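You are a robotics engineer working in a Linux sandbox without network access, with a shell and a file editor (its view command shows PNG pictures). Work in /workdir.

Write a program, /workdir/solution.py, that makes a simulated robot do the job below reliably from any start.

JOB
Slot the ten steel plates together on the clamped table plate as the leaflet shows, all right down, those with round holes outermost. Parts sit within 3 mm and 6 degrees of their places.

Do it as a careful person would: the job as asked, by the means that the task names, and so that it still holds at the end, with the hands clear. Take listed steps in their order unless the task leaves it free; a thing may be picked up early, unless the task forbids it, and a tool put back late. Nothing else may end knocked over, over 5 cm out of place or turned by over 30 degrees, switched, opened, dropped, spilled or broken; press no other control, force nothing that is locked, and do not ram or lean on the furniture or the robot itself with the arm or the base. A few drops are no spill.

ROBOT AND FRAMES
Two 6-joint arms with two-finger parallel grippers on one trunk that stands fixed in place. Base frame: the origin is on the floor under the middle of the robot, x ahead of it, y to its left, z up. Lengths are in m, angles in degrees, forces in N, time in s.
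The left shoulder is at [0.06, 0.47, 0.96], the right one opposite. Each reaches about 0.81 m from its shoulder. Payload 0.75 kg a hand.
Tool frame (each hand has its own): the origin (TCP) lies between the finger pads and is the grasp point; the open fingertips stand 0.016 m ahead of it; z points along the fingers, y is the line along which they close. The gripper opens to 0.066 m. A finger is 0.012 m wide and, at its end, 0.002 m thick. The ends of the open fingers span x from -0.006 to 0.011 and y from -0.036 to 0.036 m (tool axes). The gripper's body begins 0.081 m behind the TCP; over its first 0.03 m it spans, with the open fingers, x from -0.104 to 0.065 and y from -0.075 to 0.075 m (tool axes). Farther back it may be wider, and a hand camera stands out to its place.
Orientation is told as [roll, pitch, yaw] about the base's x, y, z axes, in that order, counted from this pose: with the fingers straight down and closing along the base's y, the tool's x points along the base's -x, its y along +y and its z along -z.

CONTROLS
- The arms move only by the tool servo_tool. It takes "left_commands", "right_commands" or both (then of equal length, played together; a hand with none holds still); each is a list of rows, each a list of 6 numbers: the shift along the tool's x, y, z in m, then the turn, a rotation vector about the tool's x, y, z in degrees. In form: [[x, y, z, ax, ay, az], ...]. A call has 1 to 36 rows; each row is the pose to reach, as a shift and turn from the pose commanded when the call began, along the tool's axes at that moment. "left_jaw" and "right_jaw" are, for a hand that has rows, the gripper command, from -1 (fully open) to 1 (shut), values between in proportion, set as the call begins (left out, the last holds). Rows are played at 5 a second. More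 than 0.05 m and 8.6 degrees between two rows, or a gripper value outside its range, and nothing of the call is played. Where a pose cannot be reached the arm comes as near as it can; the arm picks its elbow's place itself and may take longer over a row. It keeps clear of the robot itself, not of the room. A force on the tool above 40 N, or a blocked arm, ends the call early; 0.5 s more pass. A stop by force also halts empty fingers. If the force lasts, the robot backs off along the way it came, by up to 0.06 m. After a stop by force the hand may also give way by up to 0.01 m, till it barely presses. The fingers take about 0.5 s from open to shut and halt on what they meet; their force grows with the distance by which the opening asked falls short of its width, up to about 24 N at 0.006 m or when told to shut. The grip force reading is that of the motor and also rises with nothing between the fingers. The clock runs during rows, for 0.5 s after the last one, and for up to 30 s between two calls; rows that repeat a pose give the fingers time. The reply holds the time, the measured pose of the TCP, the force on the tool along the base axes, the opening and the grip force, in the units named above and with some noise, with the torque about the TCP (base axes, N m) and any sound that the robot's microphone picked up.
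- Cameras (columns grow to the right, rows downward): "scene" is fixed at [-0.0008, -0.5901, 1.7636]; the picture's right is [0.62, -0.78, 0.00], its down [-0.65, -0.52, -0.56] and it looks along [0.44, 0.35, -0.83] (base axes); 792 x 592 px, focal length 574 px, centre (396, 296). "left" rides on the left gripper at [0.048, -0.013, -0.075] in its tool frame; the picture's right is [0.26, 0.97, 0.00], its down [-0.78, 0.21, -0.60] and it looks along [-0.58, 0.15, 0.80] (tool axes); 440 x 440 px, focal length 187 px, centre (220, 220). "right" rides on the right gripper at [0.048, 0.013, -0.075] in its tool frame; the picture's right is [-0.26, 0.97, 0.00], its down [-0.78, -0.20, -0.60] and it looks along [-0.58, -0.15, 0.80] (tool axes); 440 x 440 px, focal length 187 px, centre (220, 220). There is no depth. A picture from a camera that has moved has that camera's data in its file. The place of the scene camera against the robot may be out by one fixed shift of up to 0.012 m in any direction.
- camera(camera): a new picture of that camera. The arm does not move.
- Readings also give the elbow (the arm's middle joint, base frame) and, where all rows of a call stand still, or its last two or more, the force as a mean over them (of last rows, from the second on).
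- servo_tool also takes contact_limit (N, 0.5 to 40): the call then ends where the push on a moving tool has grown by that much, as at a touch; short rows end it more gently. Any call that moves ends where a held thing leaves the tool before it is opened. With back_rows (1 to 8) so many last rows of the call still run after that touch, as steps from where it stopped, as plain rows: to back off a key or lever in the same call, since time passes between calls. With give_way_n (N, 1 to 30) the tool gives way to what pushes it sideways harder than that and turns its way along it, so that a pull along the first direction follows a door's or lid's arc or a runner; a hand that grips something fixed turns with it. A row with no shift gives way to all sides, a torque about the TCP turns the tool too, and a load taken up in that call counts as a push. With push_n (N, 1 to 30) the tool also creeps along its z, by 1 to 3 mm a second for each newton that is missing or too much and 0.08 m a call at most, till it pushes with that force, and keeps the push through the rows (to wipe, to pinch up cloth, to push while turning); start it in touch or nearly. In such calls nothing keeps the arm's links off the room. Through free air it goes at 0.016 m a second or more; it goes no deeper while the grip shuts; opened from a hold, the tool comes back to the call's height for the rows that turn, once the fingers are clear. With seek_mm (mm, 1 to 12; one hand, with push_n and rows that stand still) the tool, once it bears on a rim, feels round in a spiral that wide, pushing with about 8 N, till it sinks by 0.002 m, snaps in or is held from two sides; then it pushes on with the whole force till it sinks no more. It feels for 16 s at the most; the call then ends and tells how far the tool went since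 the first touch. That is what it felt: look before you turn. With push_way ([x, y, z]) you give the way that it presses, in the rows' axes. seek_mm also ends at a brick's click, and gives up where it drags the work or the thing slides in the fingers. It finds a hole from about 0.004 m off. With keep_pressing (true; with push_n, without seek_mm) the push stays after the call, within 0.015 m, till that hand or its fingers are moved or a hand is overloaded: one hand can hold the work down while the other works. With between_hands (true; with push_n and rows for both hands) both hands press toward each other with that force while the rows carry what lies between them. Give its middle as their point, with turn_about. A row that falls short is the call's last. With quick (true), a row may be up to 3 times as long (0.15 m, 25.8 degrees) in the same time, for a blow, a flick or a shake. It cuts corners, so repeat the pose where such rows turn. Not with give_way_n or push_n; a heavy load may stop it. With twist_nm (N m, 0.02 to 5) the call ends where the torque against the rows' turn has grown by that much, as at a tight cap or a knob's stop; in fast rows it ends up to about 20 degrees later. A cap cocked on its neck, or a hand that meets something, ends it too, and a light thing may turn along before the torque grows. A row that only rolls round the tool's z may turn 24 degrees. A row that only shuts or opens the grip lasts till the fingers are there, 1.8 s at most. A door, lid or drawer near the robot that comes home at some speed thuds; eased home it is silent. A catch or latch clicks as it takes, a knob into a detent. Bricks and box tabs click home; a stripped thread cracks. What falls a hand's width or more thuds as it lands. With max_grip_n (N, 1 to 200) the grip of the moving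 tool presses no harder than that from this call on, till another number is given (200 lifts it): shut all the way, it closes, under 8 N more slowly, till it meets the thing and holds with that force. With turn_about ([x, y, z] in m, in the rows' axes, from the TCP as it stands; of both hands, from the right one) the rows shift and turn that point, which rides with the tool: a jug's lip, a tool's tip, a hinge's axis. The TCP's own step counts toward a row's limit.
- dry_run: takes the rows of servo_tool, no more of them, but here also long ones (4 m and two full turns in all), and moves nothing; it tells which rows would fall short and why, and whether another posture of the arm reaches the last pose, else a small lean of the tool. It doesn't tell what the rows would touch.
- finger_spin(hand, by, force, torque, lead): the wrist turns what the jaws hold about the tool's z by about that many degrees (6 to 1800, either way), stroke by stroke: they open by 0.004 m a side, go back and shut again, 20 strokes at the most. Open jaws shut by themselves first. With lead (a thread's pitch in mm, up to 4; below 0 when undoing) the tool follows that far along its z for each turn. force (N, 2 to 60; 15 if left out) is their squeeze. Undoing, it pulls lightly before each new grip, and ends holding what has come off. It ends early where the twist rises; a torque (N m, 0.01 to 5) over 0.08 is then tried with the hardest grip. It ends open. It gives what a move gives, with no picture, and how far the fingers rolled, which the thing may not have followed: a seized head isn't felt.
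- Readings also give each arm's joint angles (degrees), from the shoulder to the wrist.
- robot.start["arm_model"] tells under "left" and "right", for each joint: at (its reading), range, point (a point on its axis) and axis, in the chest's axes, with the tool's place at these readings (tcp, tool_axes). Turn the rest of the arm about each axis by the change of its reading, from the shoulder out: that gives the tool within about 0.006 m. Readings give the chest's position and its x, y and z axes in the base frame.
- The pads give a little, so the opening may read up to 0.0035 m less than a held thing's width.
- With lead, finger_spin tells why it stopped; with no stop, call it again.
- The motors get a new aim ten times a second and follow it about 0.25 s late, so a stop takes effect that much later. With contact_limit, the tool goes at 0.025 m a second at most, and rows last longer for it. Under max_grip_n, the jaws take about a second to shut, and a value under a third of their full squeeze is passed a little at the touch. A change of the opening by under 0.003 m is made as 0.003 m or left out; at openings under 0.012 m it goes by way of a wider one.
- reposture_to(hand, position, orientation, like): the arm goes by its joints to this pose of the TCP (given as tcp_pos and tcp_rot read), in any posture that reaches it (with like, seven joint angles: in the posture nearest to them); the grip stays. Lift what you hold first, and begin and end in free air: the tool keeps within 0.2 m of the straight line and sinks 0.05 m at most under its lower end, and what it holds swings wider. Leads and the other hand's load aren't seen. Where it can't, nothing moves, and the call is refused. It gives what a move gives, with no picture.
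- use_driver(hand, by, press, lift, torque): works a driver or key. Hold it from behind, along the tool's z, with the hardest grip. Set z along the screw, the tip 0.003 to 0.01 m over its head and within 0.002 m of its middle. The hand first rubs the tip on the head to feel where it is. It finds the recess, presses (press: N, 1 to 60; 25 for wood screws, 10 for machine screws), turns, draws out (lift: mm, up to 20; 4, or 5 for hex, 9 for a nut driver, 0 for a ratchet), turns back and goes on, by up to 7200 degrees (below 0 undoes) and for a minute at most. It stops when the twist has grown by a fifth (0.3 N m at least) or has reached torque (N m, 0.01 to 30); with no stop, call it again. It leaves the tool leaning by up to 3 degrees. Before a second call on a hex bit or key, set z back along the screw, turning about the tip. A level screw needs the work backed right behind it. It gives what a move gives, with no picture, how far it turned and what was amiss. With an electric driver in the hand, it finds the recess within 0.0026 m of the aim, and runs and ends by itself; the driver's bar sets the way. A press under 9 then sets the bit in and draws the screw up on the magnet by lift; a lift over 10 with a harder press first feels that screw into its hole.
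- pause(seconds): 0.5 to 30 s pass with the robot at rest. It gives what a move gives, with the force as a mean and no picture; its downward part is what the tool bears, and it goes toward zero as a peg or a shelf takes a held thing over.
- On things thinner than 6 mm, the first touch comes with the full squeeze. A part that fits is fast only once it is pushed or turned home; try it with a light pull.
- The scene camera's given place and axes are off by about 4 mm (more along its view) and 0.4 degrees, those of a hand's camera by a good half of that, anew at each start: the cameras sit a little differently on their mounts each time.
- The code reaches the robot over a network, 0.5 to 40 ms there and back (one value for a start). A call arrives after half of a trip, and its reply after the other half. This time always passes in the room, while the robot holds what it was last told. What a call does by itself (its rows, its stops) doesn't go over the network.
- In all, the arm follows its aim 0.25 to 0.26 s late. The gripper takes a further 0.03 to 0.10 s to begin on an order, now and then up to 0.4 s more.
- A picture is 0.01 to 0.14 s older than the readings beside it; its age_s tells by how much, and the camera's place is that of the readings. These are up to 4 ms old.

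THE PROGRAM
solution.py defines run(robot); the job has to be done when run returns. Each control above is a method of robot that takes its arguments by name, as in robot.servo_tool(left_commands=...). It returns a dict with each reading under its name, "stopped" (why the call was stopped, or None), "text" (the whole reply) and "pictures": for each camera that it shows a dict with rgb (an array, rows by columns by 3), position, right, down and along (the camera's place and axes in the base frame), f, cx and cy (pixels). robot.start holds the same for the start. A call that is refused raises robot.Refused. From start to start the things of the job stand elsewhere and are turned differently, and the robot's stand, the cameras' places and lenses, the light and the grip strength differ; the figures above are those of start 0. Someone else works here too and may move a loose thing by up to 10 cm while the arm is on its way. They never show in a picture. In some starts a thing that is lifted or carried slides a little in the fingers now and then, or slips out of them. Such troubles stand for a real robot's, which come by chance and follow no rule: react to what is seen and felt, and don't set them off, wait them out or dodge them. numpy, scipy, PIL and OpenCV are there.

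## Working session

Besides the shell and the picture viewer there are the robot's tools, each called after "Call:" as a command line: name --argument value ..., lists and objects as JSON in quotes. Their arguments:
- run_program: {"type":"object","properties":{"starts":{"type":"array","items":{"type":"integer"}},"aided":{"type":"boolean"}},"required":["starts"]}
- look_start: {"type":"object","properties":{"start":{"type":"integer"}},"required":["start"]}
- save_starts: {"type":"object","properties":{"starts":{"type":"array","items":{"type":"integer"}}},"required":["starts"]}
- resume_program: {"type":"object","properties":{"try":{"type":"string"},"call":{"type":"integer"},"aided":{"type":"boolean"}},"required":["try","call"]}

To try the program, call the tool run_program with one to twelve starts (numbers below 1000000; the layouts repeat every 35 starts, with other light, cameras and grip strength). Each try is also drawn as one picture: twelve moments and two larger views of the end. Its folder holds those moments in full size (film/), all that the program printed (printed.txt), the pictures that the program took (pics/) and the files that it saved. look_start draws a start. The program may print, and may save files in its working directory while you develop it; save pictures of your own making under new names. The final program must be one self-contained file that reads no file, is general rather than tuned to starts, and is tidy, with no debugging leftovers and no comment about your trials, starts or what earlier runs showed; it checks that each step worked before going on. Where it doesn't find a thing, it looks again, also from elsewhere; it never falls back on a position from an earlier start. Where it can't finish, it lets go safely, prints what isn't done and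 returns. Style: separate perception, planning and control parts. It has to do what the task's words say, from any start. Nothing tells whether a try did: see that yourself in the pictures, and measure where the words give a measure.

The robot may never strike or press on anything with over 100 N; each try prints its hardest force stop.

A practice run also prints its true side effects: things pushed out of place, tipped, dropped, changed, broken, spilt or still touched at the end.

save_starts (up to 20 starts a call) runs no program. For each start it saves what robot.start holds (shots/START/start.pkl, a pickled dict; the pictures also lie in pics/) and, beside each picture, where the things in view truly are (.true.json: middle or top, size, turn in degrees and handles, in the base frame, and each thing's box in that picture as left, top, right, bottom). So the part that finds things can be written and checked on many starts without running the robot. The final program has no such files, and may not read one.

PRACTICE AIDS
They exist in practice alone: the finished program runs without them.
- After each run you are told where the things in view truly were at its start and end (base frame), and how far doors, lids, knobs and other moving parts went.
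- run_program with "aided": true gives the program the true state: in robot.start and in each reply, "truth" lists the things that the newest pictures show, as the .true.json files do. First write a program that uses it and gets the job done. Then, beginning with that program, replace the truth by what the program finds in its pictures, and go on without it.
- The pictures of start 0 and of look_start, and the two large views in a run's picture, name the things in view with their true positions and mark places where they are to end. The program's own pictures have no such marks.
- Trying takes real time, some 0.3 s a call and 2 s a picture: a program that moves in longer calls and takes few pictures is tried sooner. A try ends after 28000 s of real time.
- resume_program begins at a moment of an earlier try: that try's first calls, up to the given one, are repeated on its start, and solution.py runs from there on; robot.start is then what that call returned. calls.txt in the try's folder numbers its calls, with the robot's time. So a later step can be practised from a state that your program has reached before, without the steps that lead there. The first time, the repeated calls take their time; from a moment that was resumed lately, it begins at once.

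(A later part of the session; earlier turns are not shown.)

```bash
cd /workdir; wc -l src/*.py; cat src/a_head.py src/b_track.py
```

```text
  185 src/a_head.py
  277 src/b_track.py
  280 src/c_arm.py
   72 src/d_sight.py
  125 src/e_plan.py
  280 src/f_job.py
 1219 total
"""Slot ten steel plates together on the clamped table plate."""
import cv2
import numpy as np
from scipy.spatial import ConvexHull, cKDTree
from scipy.spatial.transform import Rotation

# ======================================================================================
# Geometry: poses are 4 x 4 matrices, small changes are (shift in m, turn in rad)
# ======================================================================================
DEG = np.pi / 180


def pose(position=(0, 0, 0), axes=None):
    out = np.eye(4)
    out[:3, 3] = position
    if axes is not None:
        out[:3, :3] = axes
    return out


def shift(x=0.0, y=0.0, z=0.0):
    return pose((x, y, z))


def turn(axis, degrees):
    return pose(axes=Rotation.from_euler(axis, degrees, degrees=True).as_matrix())


def inverse(a):
    return pose(-a[:3, :3].T @ a[:3, 3], a[:3, :3].T)


def apply(a, points):
    return np.asarray(points, float) @ a[:3, :3].T + a[:3, 3]


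def change(d):
    return pose(d[:3], Rotation.from_rotvec(d[3:]).as_matrix())


def difference(a, b):
    """The change that leads from pose a to pose b, along the axes of a."""
    d = inverse(a) @ b
    return np.r_[d[:3, 3], Rotation.from_matrix(d[:3, :3]).as_rotvec()]


def spread(mm, degrees):
    """A covariance from standard deviations of shift and turn."""
    return np.diag(np.r_[np.ones(3) * mm * 1e-3, np.ones(3) * degrees * DEG] ** 2)


def about(point, covariance):
    """A covariance of changes about a point, told about the origin."""
    lever = np.eye(6)
    lever[:3, 3:] = np.cross(point, np.eye(3)).T
    return lever @ covariance @ lever.T


def between(a, b, share):
    return a @ change(difference(a, b) * share)


def box(x, y, z):
    return np.array([(a, b, c) for a in x for b in y for c in z], float)


# ======================================================================================
# The parts. A plate's frame: x along it, y through it, z up from the edge that it rests on
# ======================================================================================
THICK, HEIGHT, PITCH = 0.004, 0.050, 0.050
TAB_DEPTH, TAB_WIDTH, TAB_AT = 0.006, 0.030, 0.050
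SLOT_WIDTH, CHAMFER, HOLE_RADIUS = 0.0048, 0.002, 0.008
LONG, SHORT = 0.270, 0.170
TABLE_SIZE = (0.176, 0.276, 0.006)
LONG_SEATS = (np.arange(4) - 1.5) * PITCH
SHORT_SEATS = (np.arange(6) - 2.5) * PITCH
CLAMPS = [(0.097 * a, 0.100 * b) for a in (-1, 1) for b in (-1, 1)]


def circle(x, y, radius):
    angles = np.linspace(0, -2 * np.pi, 24, endpoint=False)
    return np.c_[x + radius * np.cos(angles), y + radius * np.sin(angles)]


def rectangle(x, y, width, height):
    return np.array([(-1, -1), (1, -1), (1, 1), (-1, 1)]) * (width / 2, height / 2) + (x, y)


class Shape:
    """A flat part: loops (the material on their left) drawn out to a thickness."""
    CELL = 0.00025

    def __init__(self, loops, faces, frame):
        self.faces, self.frame = faces, frame
        self.low, self.high = loops[0].min(0), loops[0].max(0)
        self.solid = np.zeros(np.ceil((self.high - self.low) / self.CELL).astype(int)[::-1] + 1, np.uint8)
        cv2.fillPoly(self.solid, [np.round((c - self.low) / self.CELL).astype(np.int32) for c in loops], 1)
        self.solid = cv2.erode(self.solid, np.ones((3, 3), np.uint8), borderValue=0).astype(bool)
        self.weight = self.solid.sum() * self.CELL ** 2 * (faces[1] - faces[0]) * 78000
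        edges = []
        for number, loop in enumerate(loops):
            runs = np.roll(loop, -1, 0) - loop
            lengths = np.linalg.norm(runs, axis=1)
            runs = runs / lengths[:, None]
            walls = np.c_[runs[:, 1], -runs[:, 0], np.zeros(len(runs))]
            for face, side in zip(faces, (-1, 1)):
                for start, run, length, wall in zip(loop, runs, lengths, walls):
                    count = int(np.ceil(length / 0.001))
                    for along in (np.arange(count) + 0.5) * length / count:
                        edges.append(np.r_[start + run * along, face, run, 0, 0, 0, side, wall, length / count, number])
            for k, corner in enumerate(loop):
                if runs[k - 1, 0] * runs[k, 1] - runs[k - 1, 1] * runs[k, 0] > 0.5:
                    for depth in np.linspace(*faces, 5)[1:-1]:
                        edges.append(np.r_[corner, depth, 0, 0, 1, walls[k - 1], walls[k], 0.0013, number])
        edges = np.array(edges)
        axes = frame[:3, :3].T
        self.points = apply(frame, edges[:, :3])
        self.tangents, self.normals, self.walls = (edges[:, k:k + 3] @ axes for k in (3, 6, 9))
        self.lengths, self.loop = edges[:, 12], edges[:, 13].astype(int)

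    def hides(self, eye, points):
        """Which points (own frame) lie behind the part as seen from the eye."""
        back = inverse(self.frame)
        eye, points = apply(back, eye), apply(back, points)
        rays = eye - points
        rays[np.abs(rays) < 1e-9] = 1e-9
        low = (np.r_[self.low, self.faces[0] + 0.0002] - points) / rays
        high = (np.r_[self.high, self.faces[1] - 0.0002] - points) / rays
        enter = np.maximum(np.minimum(low, high).max(1), 0)
        leave = np.minimum(np.maximum(low, high).min(1), 1)
        hidden = leave > enter
        steps = enter[hidden, None] + (leave - enter)[hidden, None] * np.linspace(0.02, 0.98, 7)
        cells = (points[hidden, None, :2] + rays[hidden, None, :2] * steps[..., None] - self.low) / self.CELL
        cells = np.clip(np.round(cells).astype(int), 0, np.array(self.solid.shape[::-1]) - 1)
        hidden[hidden] = self.solid[cells[..., 1], cells[..., 0]].any(1)
        return hidden


def plate_shape(length, holed):
    def slot(x, edge, way):
        half, inward = SLOT_WIDTH / 2, edge + way * CHAMFER
        side = [(half + CHAMFER, edge), (half, inward), (half, HEIGHT / 2)]
        return [(x - way * a, b) for a, b in side] + [(x + way * a, b) for a, b in side[::-1]]

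    def tab(x):
        half = TAB_WIDTH / 2
        side = [(half, 0), (half, CHAMFER - TAB_DEPTH), (half - CHAMFER, -TAB_DEPTH)]
        return [(x - a, b) for a, b in side] + [(x + a, b) for a, b in side[::-1]]

    if length == LONG:
        seats = SHORT_SEATS
        bottom = tab(-TAB_AT) + tab(TAB_AT)
        top = [p for x in seats[::-1] for p in slot(x, HEIGHT, -1)]
    else:
        seats = LONG_SEATS
        bottom, top = [p for x in seats for p in slot(x, 0, 1)], []
    end = length / 2
    outline = np.array([(-end, 0)] + bottom + [(end, 0), (end, HEIGHT)] + top + [(-end, HEIGHT)])
    holes = [circle(x + PITCH / 2, HEIGHT / 2, HOLE_RADIUS) for x in seats[:-1]] if holed else []
    return Shape([outline] + holes, (-THICK / 2, THICK / 2), turn('x', 90))


def table_shape():
    holes = [circle(x + PITCH / 2, y + PITCH / 2, HOLE_RADIUS) for x in LONG_SEATS[:-1] for y in SHORT_SEATS[:-1]]
    slots = [rectangle(x, y, SLOT_WIDTH, TAB_WIDTH + 0.0005)[::-1] for x in LONG_SEATS for y in (-TAB_AT, TAB_AT)]
    return Shape([rectangle(0, 0, *TABLE_SIZE[:2])] + holes + slots, (-TABLE_SIZE[2], 0), np.eye(4))


PLATE_SHAPES = {(length, holed): plate_shape(length, holed) for length in (LONG, SHORT) for holed in (False, True)}
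TABLE_SHAPE = table_shape()

# The gripper in its tool frame, as convex pieces. A finger: z, its span in x, its span outward.
FINGER = np.vstack([box(x, d, (z,)) for z, x, d in (
    (0.017, (-0.005, 0.006), (0.000, 0.003)), (-0.022, (-0.018, 0.019), (0.003, 0.018)),
    (-0.046, (-0.028, 0.029), (0.005, 0.026)), (-0.058, (-0.028, 0.024), (0.006, 0.026)),
    (-0.080, (-0.020, 0.018), (0.007, 0.026)))])
GRIPPER_BODY = [box((-0.022, 0.022), (-0.075, 0.075), (-0.102, -0.078)),
                box((-0.038, 0.030), (-0.030, 0.030), (-0.200, -0.080)),
                box((-0.110, -0.030), (-0.023, 0.023), (-0.140, -0.095)),
                box((0.020, 0.066), (-0.024, 0.024), (-0.096, -0.072))]


def fingers(width):
    return [(FINGER + (0, width / 2, 0)) * (1, side, 1) for side in (-1, 1)]


# ======================================================================================
# Perception: the parts' edges are fitted to the pictures
# ======================================================================================
class Frame:
    """A pose in a parent frame (or the room), with what is known of it before a fit."""

    def __init__(self, local, parent=None, shape=None):
        self.local, self.parent, self.shape = local, parent, shape
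        self.expected, self.covariance = local, None

    def expect(self, local, covariance):
        self.local, self.expected, self.covariance = local, local, covariance

    def chain(self):
        return [self] + (self.parent.chain() if self.parent else [])

    @property
    def world(self):
        return self.parent.world @ self.local if self.parent else self.local


def camera_pose(picture):
    axes = np.array([picture['right'], picture['down'], picture['along']]).T
    return pose(picture['position'], Rotation.from_matrix(axes).as_matrix())


class View:
    """A picture, the frame of its camera and the pixels that the robot hides."""
    BINS = 12

    def __init__(self, picture, frame):
        self.frame, self.rgb = frame, np.ascontiguousarray(picture['rgb'])
        self.focal, self.centre = picture['f'], np.array([picture['cx'], picture['cy']]) - 0.5
        self.size = np.array(self.rgb.shape[1::-1])
        self.image = cv2.GaussianBlur(np.sqrt(self.rgb.astype(np.float32) / 255 + 0.02), (0, 0), 0.7)
        self.slope = [cv2.Sobel(self.image, cv2.CV_32F, 1 - k, k, ksize=3, scale=0.125) for k in (0, 1)]
        strength = np.sqrt((self.slope[0] ** 2 + self.slope[1] ** 2).sum(2))
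        self.noise = max(float(np.percentile(strength, 35)), 0.003)
        self.hidden = np.zeros(self.rgb.shape[:2], np.uint8)
        self.maps = {}

    def pixels(self, local):
        return local[..., :2] / np.maximum(local[..., 2:], 1e-3) * self.focal + self.centre

    def project(self, points):
        return self.pixels(apply(inverse(self.frame.world), points))

    def hide(self, corners, margin):
        """Leave out the pixels of a convex solid, given by its corners in the room."""
        near = 0.004
        local = apply(inverse(self.frame.world), corners)
        front, back = local[local[:, 2] > near], local[local[:, 2] <= near]
        if len(front):
            cuts = [a + (b - a) * (a[2] - near) / (a[2] - b[2]) for a in front for b in back]
            hull = cv2.convexHull(np.round(self.pixels(np.array(list(front) + cuts))).astype(np.int32))
            cv2.fillConvexPoly(self.hidden, hull, 1)
            cv2.polylines(self.hidden, [hull], True, 1, 2 * margin + 1)

    def clear(self, pixels):
        inside = ((pixels > 3) & (pixels < self.size - 4)).all(-1)
        cells = np.clip(np.round(pixels).astype(int), 0, self.size - 1)
        return inside & (self.hidden[cells[..., 1], cells[..., 0]] == 0)

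    @staticmethod
    def sample(image, pixels):
        flat = pixels.reshape(len(pixels), -1, 2).astype(np.float32)
        values = cv2.remap(image, flat[..., 0], flat[..., 1], cv2.INTER_LINEAR, borderMode=cv2.BORDER_REPLICATE)
        return values.reshape(pixels.shape[:-1] + image.shape[2:])

    def saturate(self, strength):
        return strength ** 2 / (strength ** 2 + (3 * self.noise) ** 2)

    def edge_maps(self, blur):
        """For each direction, how much an edge across it stands out near each pixel."""
        if not self.maps:
            maps = []
            for angle in np.arange(self.BINS) * np.pi / self.BINS:
                c, s = np.float32(np.cos(angle)), np.float32(np.sin(angle))
                across = np.linalg.norm(self.slope[0] * c + self.slope[1] * s, axis=2)
                along = np.linalg.norm(self.slope[1] * c - self.slope[0] * s, axis=2)
                maps.append(self.saturate(np.maximum(across - 1.5 * along, 0)) * (self.hidden == 0))
            self.maps[0] = maps
        if blur not in self.maps:
            grow = np.ones((2 * (blur // 2) + 1,) * 2, np.uint8)
            grown = [cv2.dilate(cv2.GaussianBlur(m, (0, 0), 0.8), grow) for m in self.maps[0]]
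            maps = np.array([cv2.GaussianBlur(m, (0, 0), 0.5 * blur) - 0.7 * cv2.GaussianBlur(m, (0, 0), 3 + 2 * blur)
                             for m in grown])
            maps[:, [0, -1]] = maps[:, :, [0, -1]] = 0
            self.maps[blur] = maps
        return self.maps[blur]

    def find_edges(self, pixels, normals, reach):
        """Distance along each normal to the likeliest edge within reach, and its weight."""
        steps = np.arange(-reach - 1, reach + 1.01, 0.5)
        tangents = normals[:, ::-1] * (-1, 1)
        spots = (pixels[:, None, None] + normals[:, None, None] * steps[:, None, None]
                 + tangents[:, None, None] * np.array([-1.2, 0, 1.2])[:, None])
        gx, gy = (self.sample(g, spots).mean(2) for g in self.slope)
        nx, ny = normals[:, 0, None, None], normals[:, 1, None, None]
        across, along = np.linalg.norm(gx * nx + gy * ny, axis=2), np.linalg.norm(gy * nx - gx * ny, axis=2)
        before, middle, after = across[:, :-2], across[:, 1:-1], across[:, 2:]
        strength = np.maximum(middle - along[:, 1:-1], 0) * ((middle > before) & (middle >= after))
        best = np.argmax(np.sqrt(strength) * np.exp(-(steps[1:-1] / reach) ** 2), axis=1)
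        before, middle, after, strength = (a[np.arange(len(best)), best] for a in (before, middle, after, strength))
        peak = np.clip(0.25 * (after - before) / np.maximum(2 * middle - before - after, 1e-9), -0.25, 0.25)
        return steps[1:-1][best] + peak, self.saturate(strength)


class Outline:
    """Samples on those edges of a part that a view should show."""

    def __init__(self, view, part, solids, spacing=2.5):
        self.view, self.part = view, part
        shape, place, eye = part.shape, part.world, view.frame.world[:3, 3]
        rays = apply(inverse(place), eye) - shape.points
        keep = np.flatnonzero(np.maximum((rays * shape.normals).sum(1), (rays * shape.walls).sum(1)) > 0)
        points = apply(place, shape.points[keep])
        ahead = apply(inverse(view.frame.world), points)[:, 2] > 0.02
        keep = keep[ahead & view.clear(view.project(points))]
        ends = [view.project(apply(place, shape.points[keep] + k * shape.tangents[keep] * shape.lengths[keep, None]))
                for k in (0, 1)]
        run = np.cumsum(np.linalg.norm(ends[1] - ends[0], axis=1)) // spacing
        keep = keep[np.diff(run, prepend=0) > 0]
        for solid in solids:
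            back = inverse(solid.world)
            keep = keep[~solid.shape.hides(apply(back, eye), apply(back @ place, shape.points[keep]))]
        self.index, self.points, self.tangents = keep, shape.points[keep], shape.tangents[keep]

    def __len__(self):
        return len(self.index)

    def drawn(self):
        """The samples in camera axes, their pixels and the edge normals there."""
        place = inverse(self.view.frame.world) @ self.part.world
        local = apply(place, self.points)
        pixels = self.view.pixels(local)
        run = self.view.pixels(local + self.tangents @ place[:3, :3].T * 1e-4) - pixels
        return local, pixels, run[:, ::-1] * (-1, 1) / np.maximum(np.linalg.norm(run, axis=1, keepdims=True), 1e-12)

    def motion(self, free):
        """How the samples' pixels move with a change of each free frame: samples x 2 x (6 per frame)."""
        local = self.drawn()[0]
        camera = self.view.frame.world
        lens = np.zeros((len(self), 2, 3))
        lens[:, 0, 0] = lens[:, 1, 1] = 1
        lens[:, :, 2] = -local[:, :2] / local[:, 2:]
        lens *= (self.view.focal / local[:, 2])[:, None, None]
        blocks = []
        for frame in free:
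            sign = (frame in self.part.chain()) - (frame in self.view.frame.chain())
            relative = inverse(frame.world) @ camera
            by_shift = sign * lens @ relative[:3, :3].T
            blocks += [by_shift, np.cross(apply(relative, local)[:, None], by_shift)]
        return np.concatenate(blocks, axis=2)

    def support(self):
        """For each sample, how well the picture shows an edge right there (0 to 1)."""
        if not len(self):
            return np.zeros(0)
        _, pixels, normals = self.drawn()
        distance, weight = self.view.find_edges(pixels, normals, 1.5)
        return weight * np.exp(-(distance / 0.9) ** 2)


class Fit:
    """Moves the free frames until the parts' edges lie on the edges in the views."""
    PIXEL_ERROR = 1.5

    def __init__(self, views, parts, free, solids):
        self.views, self.parts, self.free, self.solids = views, parts, free, solids
        self.covariance = None

    def outlines(self, spacing=2.5):
        found = [Outline(view, part, self.solids, spacing) for view in self.views for part in self.parts]
        return [outline for outline in found if len(outline)]

    def state(self):
        return [frame.local for frame in self.free]

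    def restore(self, state):
        for frame, local in zip(self.free, state):
            frame.local = local

    def move(self, step):
        for frame, d in zip(self.free, step.reshape(-1, 6)):
            frame.local = frame.local @ change(d)

    def prior(self):
        """The free frames' offsets from what was expected, and the weight of that expectation."""
        weight = np.zeros((6 * len(self.free),) * 2)
        for k, frame in enumerate(self.free):
            weight[6 * k:6 * k + 6, 6 * k:6 * k + 6] = np.linalg.inv(frame.covariance)
        return np.concatenate([difference(frame.expected, frame.local) for frame in self.free]), weight

    def refine(self, reaches=(4, 3, 2, 2, 1.5, 1.5)):
        outlines = []
        for count, reach in enumerate(reaches):
            if count % 3 == 0:
                outlines = self.outlines()
            offset, prior = self.prior()
            rows, distances, weights = [np.zeros((0, len(offset)))], [[]], [[]]
            for outline in outlines:
                _, pixels, normals = outline.drawn()
                distance, weight = outline.view.find_edges(pixels, normals, reach)
                rows.append(np.einsum('ni,nij->nj', normals, outline.motion(self.free)))
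                distances.append(distance)
                weights.append(weight / self.PIXEL_ERROR ** 2)
            rows, distances, weights = np.vstack(rows), np.concatenate(distances), np.concatenate(weights)
            step = np.zeros(len(offset))
            for _ in range(4):
                robust = weights / (1 + ((distances - rows @ step) / (0.45 * reach)) ** 2) ** 2
                normal = rows.T @ (rows * robust[:, None]) + prior
                step = np.linalg.solve(normal, rows.T @ (robust * distances) - prior @ offset)
            self.move(step)
            self.covariance = np.linalg.inv(normal)

    def score(self, sizes):
        """How well the views show the parts; no view counts for more than the given number of samples."""
        offset, prior = self.prior()
        outlines = self.outlines()
        seen = [np.concatenate([[]] + [o.support() - 0.25 for o in outlines if o.view is view]) for view in self.views]
        return sum(s.sum() * min(size / max(len(s), 1), 1) for s, size in zip(seen, sizes)) - 1.5 * offset @ prior @ offset

    def search(self, tries=3):
        """Look for the poses all over their expected spread, then refine the best few."""
        start, rng = self.state(), np.random.default_rng(0)
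        outlines = self.outlines()
        sizes = [sum(len(o) for o in outlines if o.view is view) + 20 for view in self.views]
        outlines = self.outlines(6.0)
        candidates = [np.zeros(6 * len(self.free))]
        if outlines:
            candidates += self.coarse_steps(outlines, rng, tries)
        results = []
        for step in candidates:
            self.restore(start)
            self.move(step)
            self.refine((3, 2, 2, 1.5))
            results.append((self.score(sizes), len(results), self.state()))
        self.restore(max(results)[2])
        self.refine((2, 1.5, 1.5))

    def coarse_steps(self, outlines, rng, count):
        offset, prior = self.prior()
        root = np.linalg.cholesky(np.linalg.inv(prior))
        drawn = []
        for outline in outlines:
            _, pixels, normals = outline.drawn()
            bins = np.round(np.arctan2(normals[:, 1], normals[:, 0]) * View.BINS / np.pi).astype(int) % View.BINS
            drawn.append((outline.view, pixels.astype(np.float32), bins, outline.motion(self.free)))
        moves = np.vstack([motion.reshape(-1, len(offset)) for *_, motion in drawn])
        seen = moves.T @ moves * 2 / len(moves)

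        def scores(steps, blur):
            total = -0.25 * np.einsum('ki,ij,kj->k', steps + offset, prior, steps + offset)
            for view, pixels, bins, motion in drawn:
                moved = (steps @ motion.reshape(-1, len(offset)).T).astype(np.float32).reshape(len(steps), -1, 2)
                cells = np.clip(moved + pixels + 0.5, 0, view.size - 1).astype(np.int32)
                total += view.edge_maps(blur)[bins, cells[..., 1], cells[..., 0]].sum(1)
            return total

        def distinct(steps, values, apart, limit):
            steps, chosen = steps[np.argsort(-values)], []
            while len(steps) and len(chosen) < limit:
                chosen.append(steps[0])
                gaps = steps - steps[0]
                steps = steps[np.einsum('ki,ij,kj->k', gaps, seen, gaps) > apart ** 2]
            return np.array(chosen)

        steps = rng.standard_normal((2500, len(offset))) @ root.T * 1.2 - offset
        for blur, keep in ((8, 60), (6, 50), (4, 40), (4, 30), (2, 20), (2, 12)):
            best = distinct(steps, scores(steps, blur), 0.5 * blur, keep)
            scatter = np.linalg.cholesky(np.linalg.inv(prior + seen * 6 / blur ** 2))
            steps = np.repeat(best, 900 // keep, axis=0)
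            steps = np.vstack([best, steps + rng.standard_normal(steps.shape) @ scatter.T * 0.8])
        return list(distinct(steps, scores(steps, 2), 2.0, count))
```

```bash
cd /workdir; cat src/c_arm.py
```

```text
# ======================================================================================
# Control: one arm, with its sag, its friction and the error of its readings
# ======================================================================================
FINGERS_DOWN = pose(axes=np.diag([-1.0, 1.0, -1.0]))
JOINTS = [0, 1, 3, 4, 5, 6]
OPEN = 0.066
STRETCHED, BENT, WELL_BENT = 29, 36, 50


class Trouble(Exception):
    """A step did not work."""


def tool_pose(reply, hand):
    axes = Rotation.from_euler('xyz', reply[hand + '_tcp_rot'], degrees=True).as_matrix()
    return pose(reply[hand + '_tcp_pos'], axes) @ FINGERS_DOWN


class Kinematics:
    def __init__(self, model, chest):
        self.rest = np.radians(model['at'])[JOINTS]
        self.limits = np.radians(model['range'])[JOINTS]
        self.points = apply(chest, np.array(model['point'])[JOINTS])
        axes = np.array(model['axis'])[JOINTS] @ chest[:3, :3].T
        self.axes = axes / np.linalg.norm(axes, axis=1, keepdims=True)
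        self.tool = chest @ pose(model['tcp'], Rotation.from_matrix(np.array(model['tool_axes']).T).as_matrix())
        self.shoulder, self.wrist = self.points[1], apply(inverse(self.tool), self.points[4])
        self.links = np.linalg.norm([self.points[2] - self.shoulder, self.points[4] - self.points[2]], axis=1)
        self.zeros = self.rest[1:3] - self.bends(self.tool)

    def bends(self, tool):
        """The upper arm's angle from upright and the elbow's bend that bring the wrist behind this tool pose."""
        (upper, fore), way = self.links, apply(tool, self.wrist) - self.shoulder
        bend = np.arccos(np.clip((way @ way - upper ** 2 - fore ** 2) / (2 * upper * fore), -1, 1))
        rise = np.arctan2(fore * np.sin(bend), upper + fore * np.cos(bend))
        return np.array([np.arctan2(np.hypot(*way[:2]), way[2]) - rise, bend])

    def posture(self, tool):
        """The joint angles for a pose with the elbow up and the wrist bent down."""
        way, rest = apply(tool, self.wrist) - self.shoulder, self.points[4] - self.shoulder
        waist = self.rest[0] + (np.arctan2(way[1], way[0]) - np.arctan2(rest[1], rest[0])) * self.axes[0, 2]
        angles = np.r_[waist, self.bends(tool) + self.zeros, 0, 1, 0]
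        angles[5] = difference(self.forward(angles)[0], tool)[5] * np.sign(self.axes[5] @ self.tool[:3, 2])
        angles = self.solve(tool, angles)[0]
        if np.sin(angles[4]) < 0:
            angles[3:] = angles[3] + np.pi, -angles[4], angles[5] + np.pi
        return (angles + np.pi) % (2 * np.pi) - np.pi

    def forward(self, angles):
        """The tool's pose, its Jacobian and the joints' places."""
        turns = Rotation.from_rotvec(self.axes * (angles - self.rest)[:, None]).as_matrix()
        chain, axes, points = np.eye(4), [], []
        for rotation, axis, point in zip(turns, self.axes, self.points):
            axes.append(chain[:3, :3] @ axis)
            points.append(apply(chain, point))
            chain = chain @ pose(point - rotation @ point, rotation)
        tool, axes, points = chain @ self.tool, np.array(axes), np.array(points)
        return tool, np.vstack([np.cross(axes, tool[:3, 3] - points).T, axes.T]), points

    def solve(self, target, angles):
        """Joint angles for a pose, near the given ones, and how far (m) they miss it."""
        angles, scale = np.array(angles), np.array([1, 1, 1, 0.2, 0.2, 0.2])
        for _ in range(40):
            tool, jacobian, _ = self.forward(angles)
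            error = (difference(tool, target).reshape(2, 3) @ tool[:3, :3].T).ravel() * scale
            if np.linalg.norm(error) < 1e-5:
                break
            jacobian = jacobian * scale[:, None]
            step = np.linalg.solve(jacobian.T @ jacobian + 2e-5 * np.eye(6), jacobian.T @ error)
            angles += step * min(1, 0.5 / np.abs(step).max())
            angles[2] = max(angles[2], 16 * DEG)
        return angles, np.linalg.norm(error)


class ReadingError:
    """Learns from pictures how far the tool truly is from where it is read (a Gaussian process)."""

    def __init__(self):
        self.places, self.errors, self.noises = [], [], []

    @staticmethod
    def place(reading, load):
        return np.r_[reading[:3, 3] / 0.25, reading[:3, :3].ravel() / 1.3, load / 6]

    @staticmethod
    def kernel(a, b):
        gap = np.linalg.norm(a[:, None] - b, axis=2)
        return (np.kron(np.ones_like(gap), spread(5, 2.2)) + np.kron(np.exp(-gap ** 2 / 2), spread(3, 1.2))
                + np.kron(np.exp(-gap / 0.4), spread(1.2, 0.4)))

    def add(self, reading, load, true, covariance):
        axes = np.kron(np.eye(2), true[:3, :3])
        self.places.append(self.place(reading, load))
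        self.errors.append(np.r_[true[:3, 3] - reading[:3, 3],
                                 Rotation.from_matrix(true[:3, :3] @ reading[:3, :3].T).as_rotvec()])
        self.noises.append(axes @ covariance @ axes.T)

    def at(self, reading, load):
        """The error (room axes) expected at a reading, and its covariance."""
        here = self.place(reading, load)[None]
        own = self.kernel(here, here)
        if not self.places:
            return np.zeros(6), own
        places = np.array(self.places)
        ages = np.arange(len(places))[::-1]
        near = np.argsort(np.linalg.norm(places - here, axis=1) + 0.002 * ages)[:14]
        known = self.kernel(places[near], places[near])
        for k, index in enumerate(near):
            known[6 * k:6 * k + 6, 6 * k:6 * k + 6] += self.noises[index] + spread(0.6, 0.25) * min(ages[index], 2)
        cross = self.kernel(here, places[near])
        gain = np.linalg.solve(known, cross.T).T
        return gain @ np.array(self.errors)[near].ravel(), own - gain @ cross.T

    @staticmethod
    def applied(reading, error):
        return pose(reading[:3, 3] + error[:3], Rotation.from_rotvec(error[3:]).as_matrix() @ reading[:3, :3])


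class Arm:
    """Loads are lists of (force on the tool in room axes, where it acts in tool axes)."""
    STIFFNESS = np.array([60.0, 188.0, 270.0, 55.0, 60.0, 20.0])
    FRICTION = np.array([0.13, 0.10, 0.12, 0.08, 0.17, 0.15]) * DEG
    SHOULDER_MARGIN, MOST_LAG = 2.5 * DEG, 3.85 * DEG

    def __init__(self, robot, hand):
        start = robot.start
        self.robot, self.hand, self.reply = robot, hand, start
        self.side = 1 if hand == 'left' else -1
        chest = pose(start['chest position'], np.array(start['chest axes']).T)
        self.kinematics = Kinematics(start['arm_model'][hand], chest)
        self.error = ReadingError()
        self.command = self.reading
        self.loads = []
        self.lag_bias = np.zeros((2, 6))

    @property
    def reading(self):
        return tool_pose(self.reply, self.hand)

    @property
    def width(self):
        return self.reply[self.hand + '_width']

    @property
    def angles(self):
        return self.kinematics.solve(self.reading, np.radians(self.reply[self.hand + '_joint angles'])[JOINTS])[0]

    @property
    def load(self):
        return -sum(force[2] for force, _ in self.loads)

    def believed(self):
        """The tool's true pose as far as it is known, and the covariance of that in tool axes."""
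        error, covariance = self.error.at(self.reading, self.load)
        tool = self.error.applied(self.reading, error)
        axes = np.kron(np.eye(2), tool[:3, :3])
        return tool, axes.T @ covariance @ axes

    @property
    def tool(self):
        return self.believed()[0]

    def reading_for(self, tool):
        return self.error.applied(tool, -self.error.at(tool, self.load)[0])

    def bends(self, tool):
        return self.kinematics.bends(self.reading_for(tool)) + self.kinematics.zeros

    def reaches(self, tool, bend=BENT):
        """Whether the arm reaches a pose with its elbow bent by at least so many degrees."""
        shoulder, elbow = self.bends(tool)
        return shoulder <= self.kinematics.limits[1, 1] - self.SHOULDER_MARGIN and elbow >= bend * DEG

    def at_ease(self, tool, bend=BENT):
        """Whether a pose is in reach and well off the wrist's limits and its stretched-out posture."""
        if not self.reaches(tool, bend):
            return False
        wrist, limits = self.kinematics.posture(self.reading_for(tool))[3:], self.kinematics.limits[3:]
        return (wrist > limits[:, 0] + 8 * DEG).all() and (wrist < limits[:, 1] - 8 * DEG).all() and wrist[1] > 13 * DEG

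    def lags(self, angles, loads):
        """How far each joint stays from its command while it turns forward (row 0) and backward (row 1)."""
        tool, jacobian, points = self.kinematics.forward(angles)
        wrist = -np.cross(jacobian[3:].T, points[4] - points)[:, 2]
        own = (wrist * (0, 6.1, 3.0, 0, 0, 0) - jacobian[2] * (0, 3.5, 2.6, 1.6, 1.1, 0)) / self.STIFFNESS
        wrench = sum((np.r_[force, np.cross(tool[:3, :3] @ point, force)] for force, point in loads), np.zeros(6))
        sag = own + wrench @ jacobian / self.STIFFNESS
        friction = self.FRICTION + 0.36 * np.abs(own) + 0.31 * np.abs(sag)
        return np.array([sag - friction, sag + friction]) + self.lag_bias

    def send(self, commands, jaw=None, **options):
        """Play commanded poses; steps too long for one row are split."""
        poses = [self.command]
        for command in commands:
            start = poses[-1]
            step = difference(start, command)
            count = int(np.ceil(max(np.linalg.norm(step[:3]) / 0.045, np.linalg.norm(step[3:]) / (7.5 * DEG), 1)))
            poses += [between(start, command, (k + 1) / count) for k in range(count)]
        if jaw is not None:
            options[self.hand + '_jaw'] = float(np.clip(1 - 2 * jaw / OPEN, -1, 1))
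        for first in range(1, len(poses), 36):
            chunk = poses[first:first + 36]
            rows = [(difference(self.command, p) / np.array([1, 1, 1, DEG, DEG, DEG])).tolist() for p in chunk]
            self.reply = self.robot.servo_tool(**{self.hand + '_commands': rows}, **options)
            self.command = chunk[-1]
            if self.reply['stopped']:
                self.command = self.reading
                raise Trouble('the %s arm was stopped: %s' % (self.hand, self.reply['stopped']))

    def track(self, path, loads, braced=False, **options):
        """Run along joint waypoints, one to a row, with each joint's lag taken up in advance."""
        previous = self.angles
        forward, backward = self.lags(previous, self.loads)
        lag = previous - self.kinematics.solve(self.command, previous)[0]
        state = np.clip((lag - forward) / np.maximum(backward - forward, 0.05 * DEG), -0.5, 1.5)
        way, commands = np.zeros(6), []
        for row, angles in enumerate(path[:1] + path):
            moving = np.abs(angles - previous) > 0.04 * DEG
            way = np.where(moving, np.sign(angles - previous), way)
            previous = np.where(moving & (row > 0), angles, previous)
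            state = np.where(way == 0, state, way < 0)
            if braced:
                state[1] = np.clip(state[2], 0.25, 0.8)
            share = min(row / min(len(path), 4), 1)
            forward, backward = (1 - share) * self.lags(angles, self.loads) + share * self.lags(angles, loads)
            lag = forward + state * np.maximum(backward - forward, 0.05 * DEG)
            commands.append(self.kinematics.forward(previous - lag)[0])
        self.loads = loads
        self.send(commands + commands[-1:] * 2, **options)
        return way

    def joint_path(self, tools, speed, braced):
        """Joint waypoints through true tool poses at a speed in m/s: along straight lines or, braced, by the joints."""
        here, path = self.reading, [self.angles]
        for goal in map(self.reading_for, tools):
            step = difference(here, goal)
            count = int(np.ceil(max(np.linalg.norm(step[:3]), 0.2 * np.linalg.norm(step[3:]), 1e-6) / (0.2 * speed)))
            for share in [1] if braced else np.arange(1, count + 1) / count:
                angles, miss = self.kinematics.solve(between(here, goal, share), path[-1])
                if miss > 0.004:
                    raise Trouble('the %s arm does not reach that far' % self.hand)
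                if braced:
                    angles[1] = path[0][1]
                path += list(np.linspace(path[-1], angles, 1 + (count if braced else 1))[1:])
            here = goal
        return path[1:]

    def move(self, *tools, speed=0.08, loads=None, free=True, braced=False, **options):
        """Move through true tool poses. In free air, what is left over improves the model of the lags."""
        path = self.joint_path(tools, speed, braced)
        if loads is not None:
            path += path[-1:] * (4 - len(path))
        way = self.track(path, self.loads if loads is None else loads, braced, **options)
        if free:
            left_over = np.clip(self.angles - path[-1], -0.5 * DEG, 0.5 * DEG)
            self.lag_bias += 0.35 * left_over * np.array([way > 0, way < 0])

    def nudge(self, tool):
        """Add what is missing to the command, the shoulder left at rest, so that friction gives way in the end."""
        angles = self.angles
        step = np.clip(self.kinematics.solve(self.reading_for(tool), angles)[0] - angles, -0.4 * DEG, 0.4 * DEG)
        step[1] = 0
        self.send([self.kinematics.forward(self.kinematics.solve(self.command, angles)[0] + step)[0]] * 2)

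    def can_raise(self, loads):
        """Whether the shoulder's motor is strong enough to raise these loads from here."""
        return self.lags(self.angles, loads)[1, 1] < self.MOST_LAG

    def swing(self, tool):
        """Go to a pose in free air by the joints."""
        goal = self.reading_for(tool)
        like = np.insert(np.degrees(self.kinematics.posture(goal)), 2, 0)
        orientation = Rotation.from_matrix((goal @ FINGERS_DOWN)[:3, :3]).as_euler('xyz', degrees=True)
        self.reply = self.robot.reposture_to(hand=self.hand, position=goal[:3, 3].tolist(),
                                             orientation=orientation.tolist(), like=like.tolist())
        self.command = goal

    def set_jaw(self, width, **options):
        self.send([self.command] * 5, jaw=width, **options)
```

```bash
cd /workdir; cat src/d_sight.py src/e_plan.py
```

```text
SEEN = 0.36


class Plate(Frame):
    def __init__(self, local, length, holed):
        super().__init__(local, shape=PLATE_SHAPES[length, holed])
        self.length, self.holed = length, holed
        self.seat = None

    def attach(self, parent):
        world = self.world
        self.parent, self.local = parent, inverse(parent.world) @ world if parent else world


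class Sight:
    """What is known of the table plate, the plates and the hands, kept up to date from pictures."""

    def __init__(self, robot, arms):
        self.robot, self.arms = robot, arms
        self.hands = {arm: Frame(arm.reading) for arm in arms}
        self.cameras = {arm: Frame(inverse(arm.reading) @ camera_pose(robot.start['pictures'][arm.hand]), self.hands[arm])
                        for arm in arms}
        self.table, self.plates = None, []

    @property
    def parts(self):
        return [self.table] + self.plates

    def update_hands(self):
        for arm, hand in self.hands.items():
            tool, covariance = arm.believed()
            hand.expect(tool, covariance + spread(1.5, 0.6))

    def hand_view(self, arm):
        view = View(self.robot.camera(camera=arm.hand)['pictures'][arm.hand], self.cameras[arm])
        for other, hand in self.hands.items():
            for piece in fingers(other.width) + ([] if other is arm else GRIPPER_BODY):
                view.hide(apply(hand.world, piece), 6 if other is arm else 4)
        return view

    def look(self, arms, plate=None, covariance=None, steady=False):
        """Place these hands' cameras against the parts at rest, and find one plate. Returns how well it shows."""
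        self.update_hands()
        views = [self.hand_view(arm) for arm in arms]
        resting = [part for part in self.parts if steady or part is not plate]
        free = [self.hands[arm] for arm in arms]
        for view, hand in zip(views, free):
            Fit([view], resting, [hand], self.parts).search()
        if plate:
            plate.expect(plate.local, covariance)
            Fit(views, [plate], [plate], self.parts).search()
        fit = Fit(views, self.parts, free + [plate] * bool(plate), self.parts)
        fit.refine((2, 1.5, 1.5))
        for k, arm in enumerate(arms):
            arm.error.add(arm.reading, arm.load, free[k].local, fit.covariance[6 * k:6 * k + 6, 6 * k:6 * k + 6])
        self.last = fit
        return min(support(view, [plate], self.parts) for view in views) if plate else None

    def measure_leans(self, plates):
        """Find in the last pictures how far these seated long plates lean."""
        for plate in plates:
            def score(lean):
                plate.local = plate.seat @ turn('x', -lean)
                return sum((Outline(view, plate, self.parts).support() - 0.25).sum() for view in self.last.views) - 0.3 * abs(lean)
            score(max(np.arange(-12, 12.1, 1.5), key=score))


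def support(view, parts, solids):
    values = np.concatenate([Outline(view, part, solids).support() for part in parts])
    return values.sum() / (len(values) + 5)


# ======================================================================================
# Planning. A plate's x points to the side that the hand leans to
# ======================================================================================
UP = np.array([0.0, 0.0, 1.0])
GRIP_DEPTH, FORK = 0.004, 0.013


def skin(corners, step):
    """Points all over the surface of a convex solid."""
    points = []
    for a, b, c in corners[ConvexHull(corners).simplices]:
        count = int(max(np.linalg.norm(b - a), np.linalg.norm(c - a)) / step) + 1
        points += [a + (b - a) * i / count + (c - a) * j / count for i in range(count + 1) for j in range(count + 1 - i)]
    points = np.array(points)
    return points[np.unique(np.round(points / step), axis=0, return_index=True)[1]]


FINGER_SKIN = skin(FINGER, 0.003)
BODY_SKIN = np.vstack([skin(piece, 0.008) for piece in GRIPPER_BODY])


def gripper_skin(tool, width):
    return apply(tool, np.vstack([(FINGER_SKIN + (0, width / 2, 0)) * (1, side, 1) for side in (-1, 1)] + [BODY_SKIN]))


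def clearance(points, plates):
    """How far the points stay from the plates."""
    gaps = [np.abs(apply(inverse(plate.world), points) - (0, 0, HEIGHT / 2)) - (plate.length / 2, THICK / 2, HEIGHT / 2)
            for plate in plates]
    return min([np.linalg.norm(np.maximum(gap, 0), axis=1).min() for gap in gaps] + [1.0])


def grip_pose(offset, lean, depth=GRIP_DEPTH):
    """The tool on a plate's top edge, leaning in the plate's plane, its camera on the upper side."""
    return shift(offset, 0, HEIGHT - depth) @ turn('y', lean) @ FINGERS_DOWN


def least_tilt(arm, tool_at, start=0, bend=BENT):
    """The least tilt at which the arm reaches tool_at(tilt)."""
    for tilt in np.arange(start, 45, 0.5):
        if arm.reaches(tool_at(tilt), bend):
            return tilt
    raise Trouble('a place is out of the %s arm\'s reach' % arm.hand)


def braced_tilt(arm, tool_at):
    """The tilt at which the arm reaches tool_at(tilt) with its shoulder as it stands."""
    shoulder, low, high = arm.angles[1], -20.0, 40.0
    for _ in range(16):
        tilt = (low + high) / 2
        low, high = (tilt, high) if arm.bends(tool_at(tilt))[0] > shoulder else (low, tilt)
    return high


def tilting(arm, place, pivot=0.0):
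    """A function that gives a plate's place tilted toward the arm's shoulder, about a line at the pivot's height."""
    side = np.sign(apply(inverse(place), arm.kinematics.shoulder)[1])
    return lambda tilt: place @ shift(z=pivot) @ turn('x', -side * tilt) @ shift(z=-pivot)


def in_reach(arm, place, grip, start=0, bend=BENT, pivot=0.0):
    """The place of a plate held by this grip, tilted as far as the reach calls for."""
    tilted = tilting(arm, place, pivot)
    return tilted(least_tilt(arm, lambda tilt: tilted(tilt) @ grip, start, bend))


def tilt_of(place):
    return np.arcsin(-place[2, 1]) / DEG


def perched(seat, tilt, across, height):
    """A long plate tilted toward the seat's y, with the low edge of its tabs at this place over the slots."""
    return seat @ shift(0, across, height) @ turn('x', -tilt) @ shift(0, -THICK / 2, TAB_DEPTH)


TAB_EDGES = np.array([(x, THICK / 2, -TAB_DEPTH) for x in (-TAB_AT, TAB_AT)])


def tab_edges(place, seat):
    """Where the low edges of a long plate's two tabs lie in the seat's frame."""
    return apply(inverse(seat) @ place, TAB_EDGES)


def footing(place, seat):
    """The line on the table plate on which a tilted long plate rests."""
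    edges = tab_edges(place, seat)
    run = edges[1] - edges[0]
    return seat @ shift(*edges.mean(0)[:2]) @ turn('z', np.arctan2(run[1], run[0]) / DEG)


def fork_tip(place, offset, lean, across, depth):
    """The place for the tip of the finger on a plate's y side, that far from the plate's middle and below its top."""
    return place @ shift(offset - 0.016 * np.sin(lean * DEG), across, HEIGHT - depth)


def fork_pose(tip, lean, tilt):
    return tip @ turn('x', -tilt) @ turn('y', lean) @ FINGERS_DOWN @ shift(0, -FORK / 2, -0.016)


def watching(target, heading, pitch, distance):
    """A tool pose from which the hand's camera sees a point past the open fingers."""
    return pose(target) @ turn('z', heading) @ turn('y', -pitch) @ FINGERS_DOWN @ shift(-0.015, 0, -distance)


def watch_pose(arm, seat, tool, plate):
    """A near pose for this arm to see a plate's face from, all the way from the other hand's tool pose to its seat."""
    target = apply(seat, (-0.02, 0, HEIGHT / 2))
    normal = seat[:3, 1] * np.sign(seat[:3, 1] @ (target - arm.kinematics.shoulder))
    face = np.arctan2(normal[1], normal[0]) / DEG
    aside = np.sign(np.cross(normal, target - arm.kinematics.shoulder)[2])
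    busy = np.vstack([gripper_skin(tool, 0.03)[::3], apply(tool @ plate.local, plate.shape.points[::20])])
    busy = cKDTree(np.vstack([busy, busy - UP * 0.04, busy - UP * 0.08]))
    for distance in np.arange(0.13, 0.35, 0.02):
        for swerve, pitch in ((25, 40), (35, 35), (10, 45), (35, 45), (45, 45)):
            tool = watching(target, face + aside * swerve, pitch, distance)
            if arm.at_ease(tool) and busy.query(gripper_skin(tool, OPEN)[::3], distance_upper_bound=0.1)[0].min() > 0.04:
                return tool
    raise Trouble('no place for the %s hand to watch from' % arm.hand)


def rest_pose(arm):
    """In front of the arm's shoulder, out of the other hand's way."""
    return pose(arm.kinematics.shoulder + (0.34, -0.17 * arm.side, 0.04)) @ turn('z', -30 * arm.side) @ FINGERS_DOWN
```

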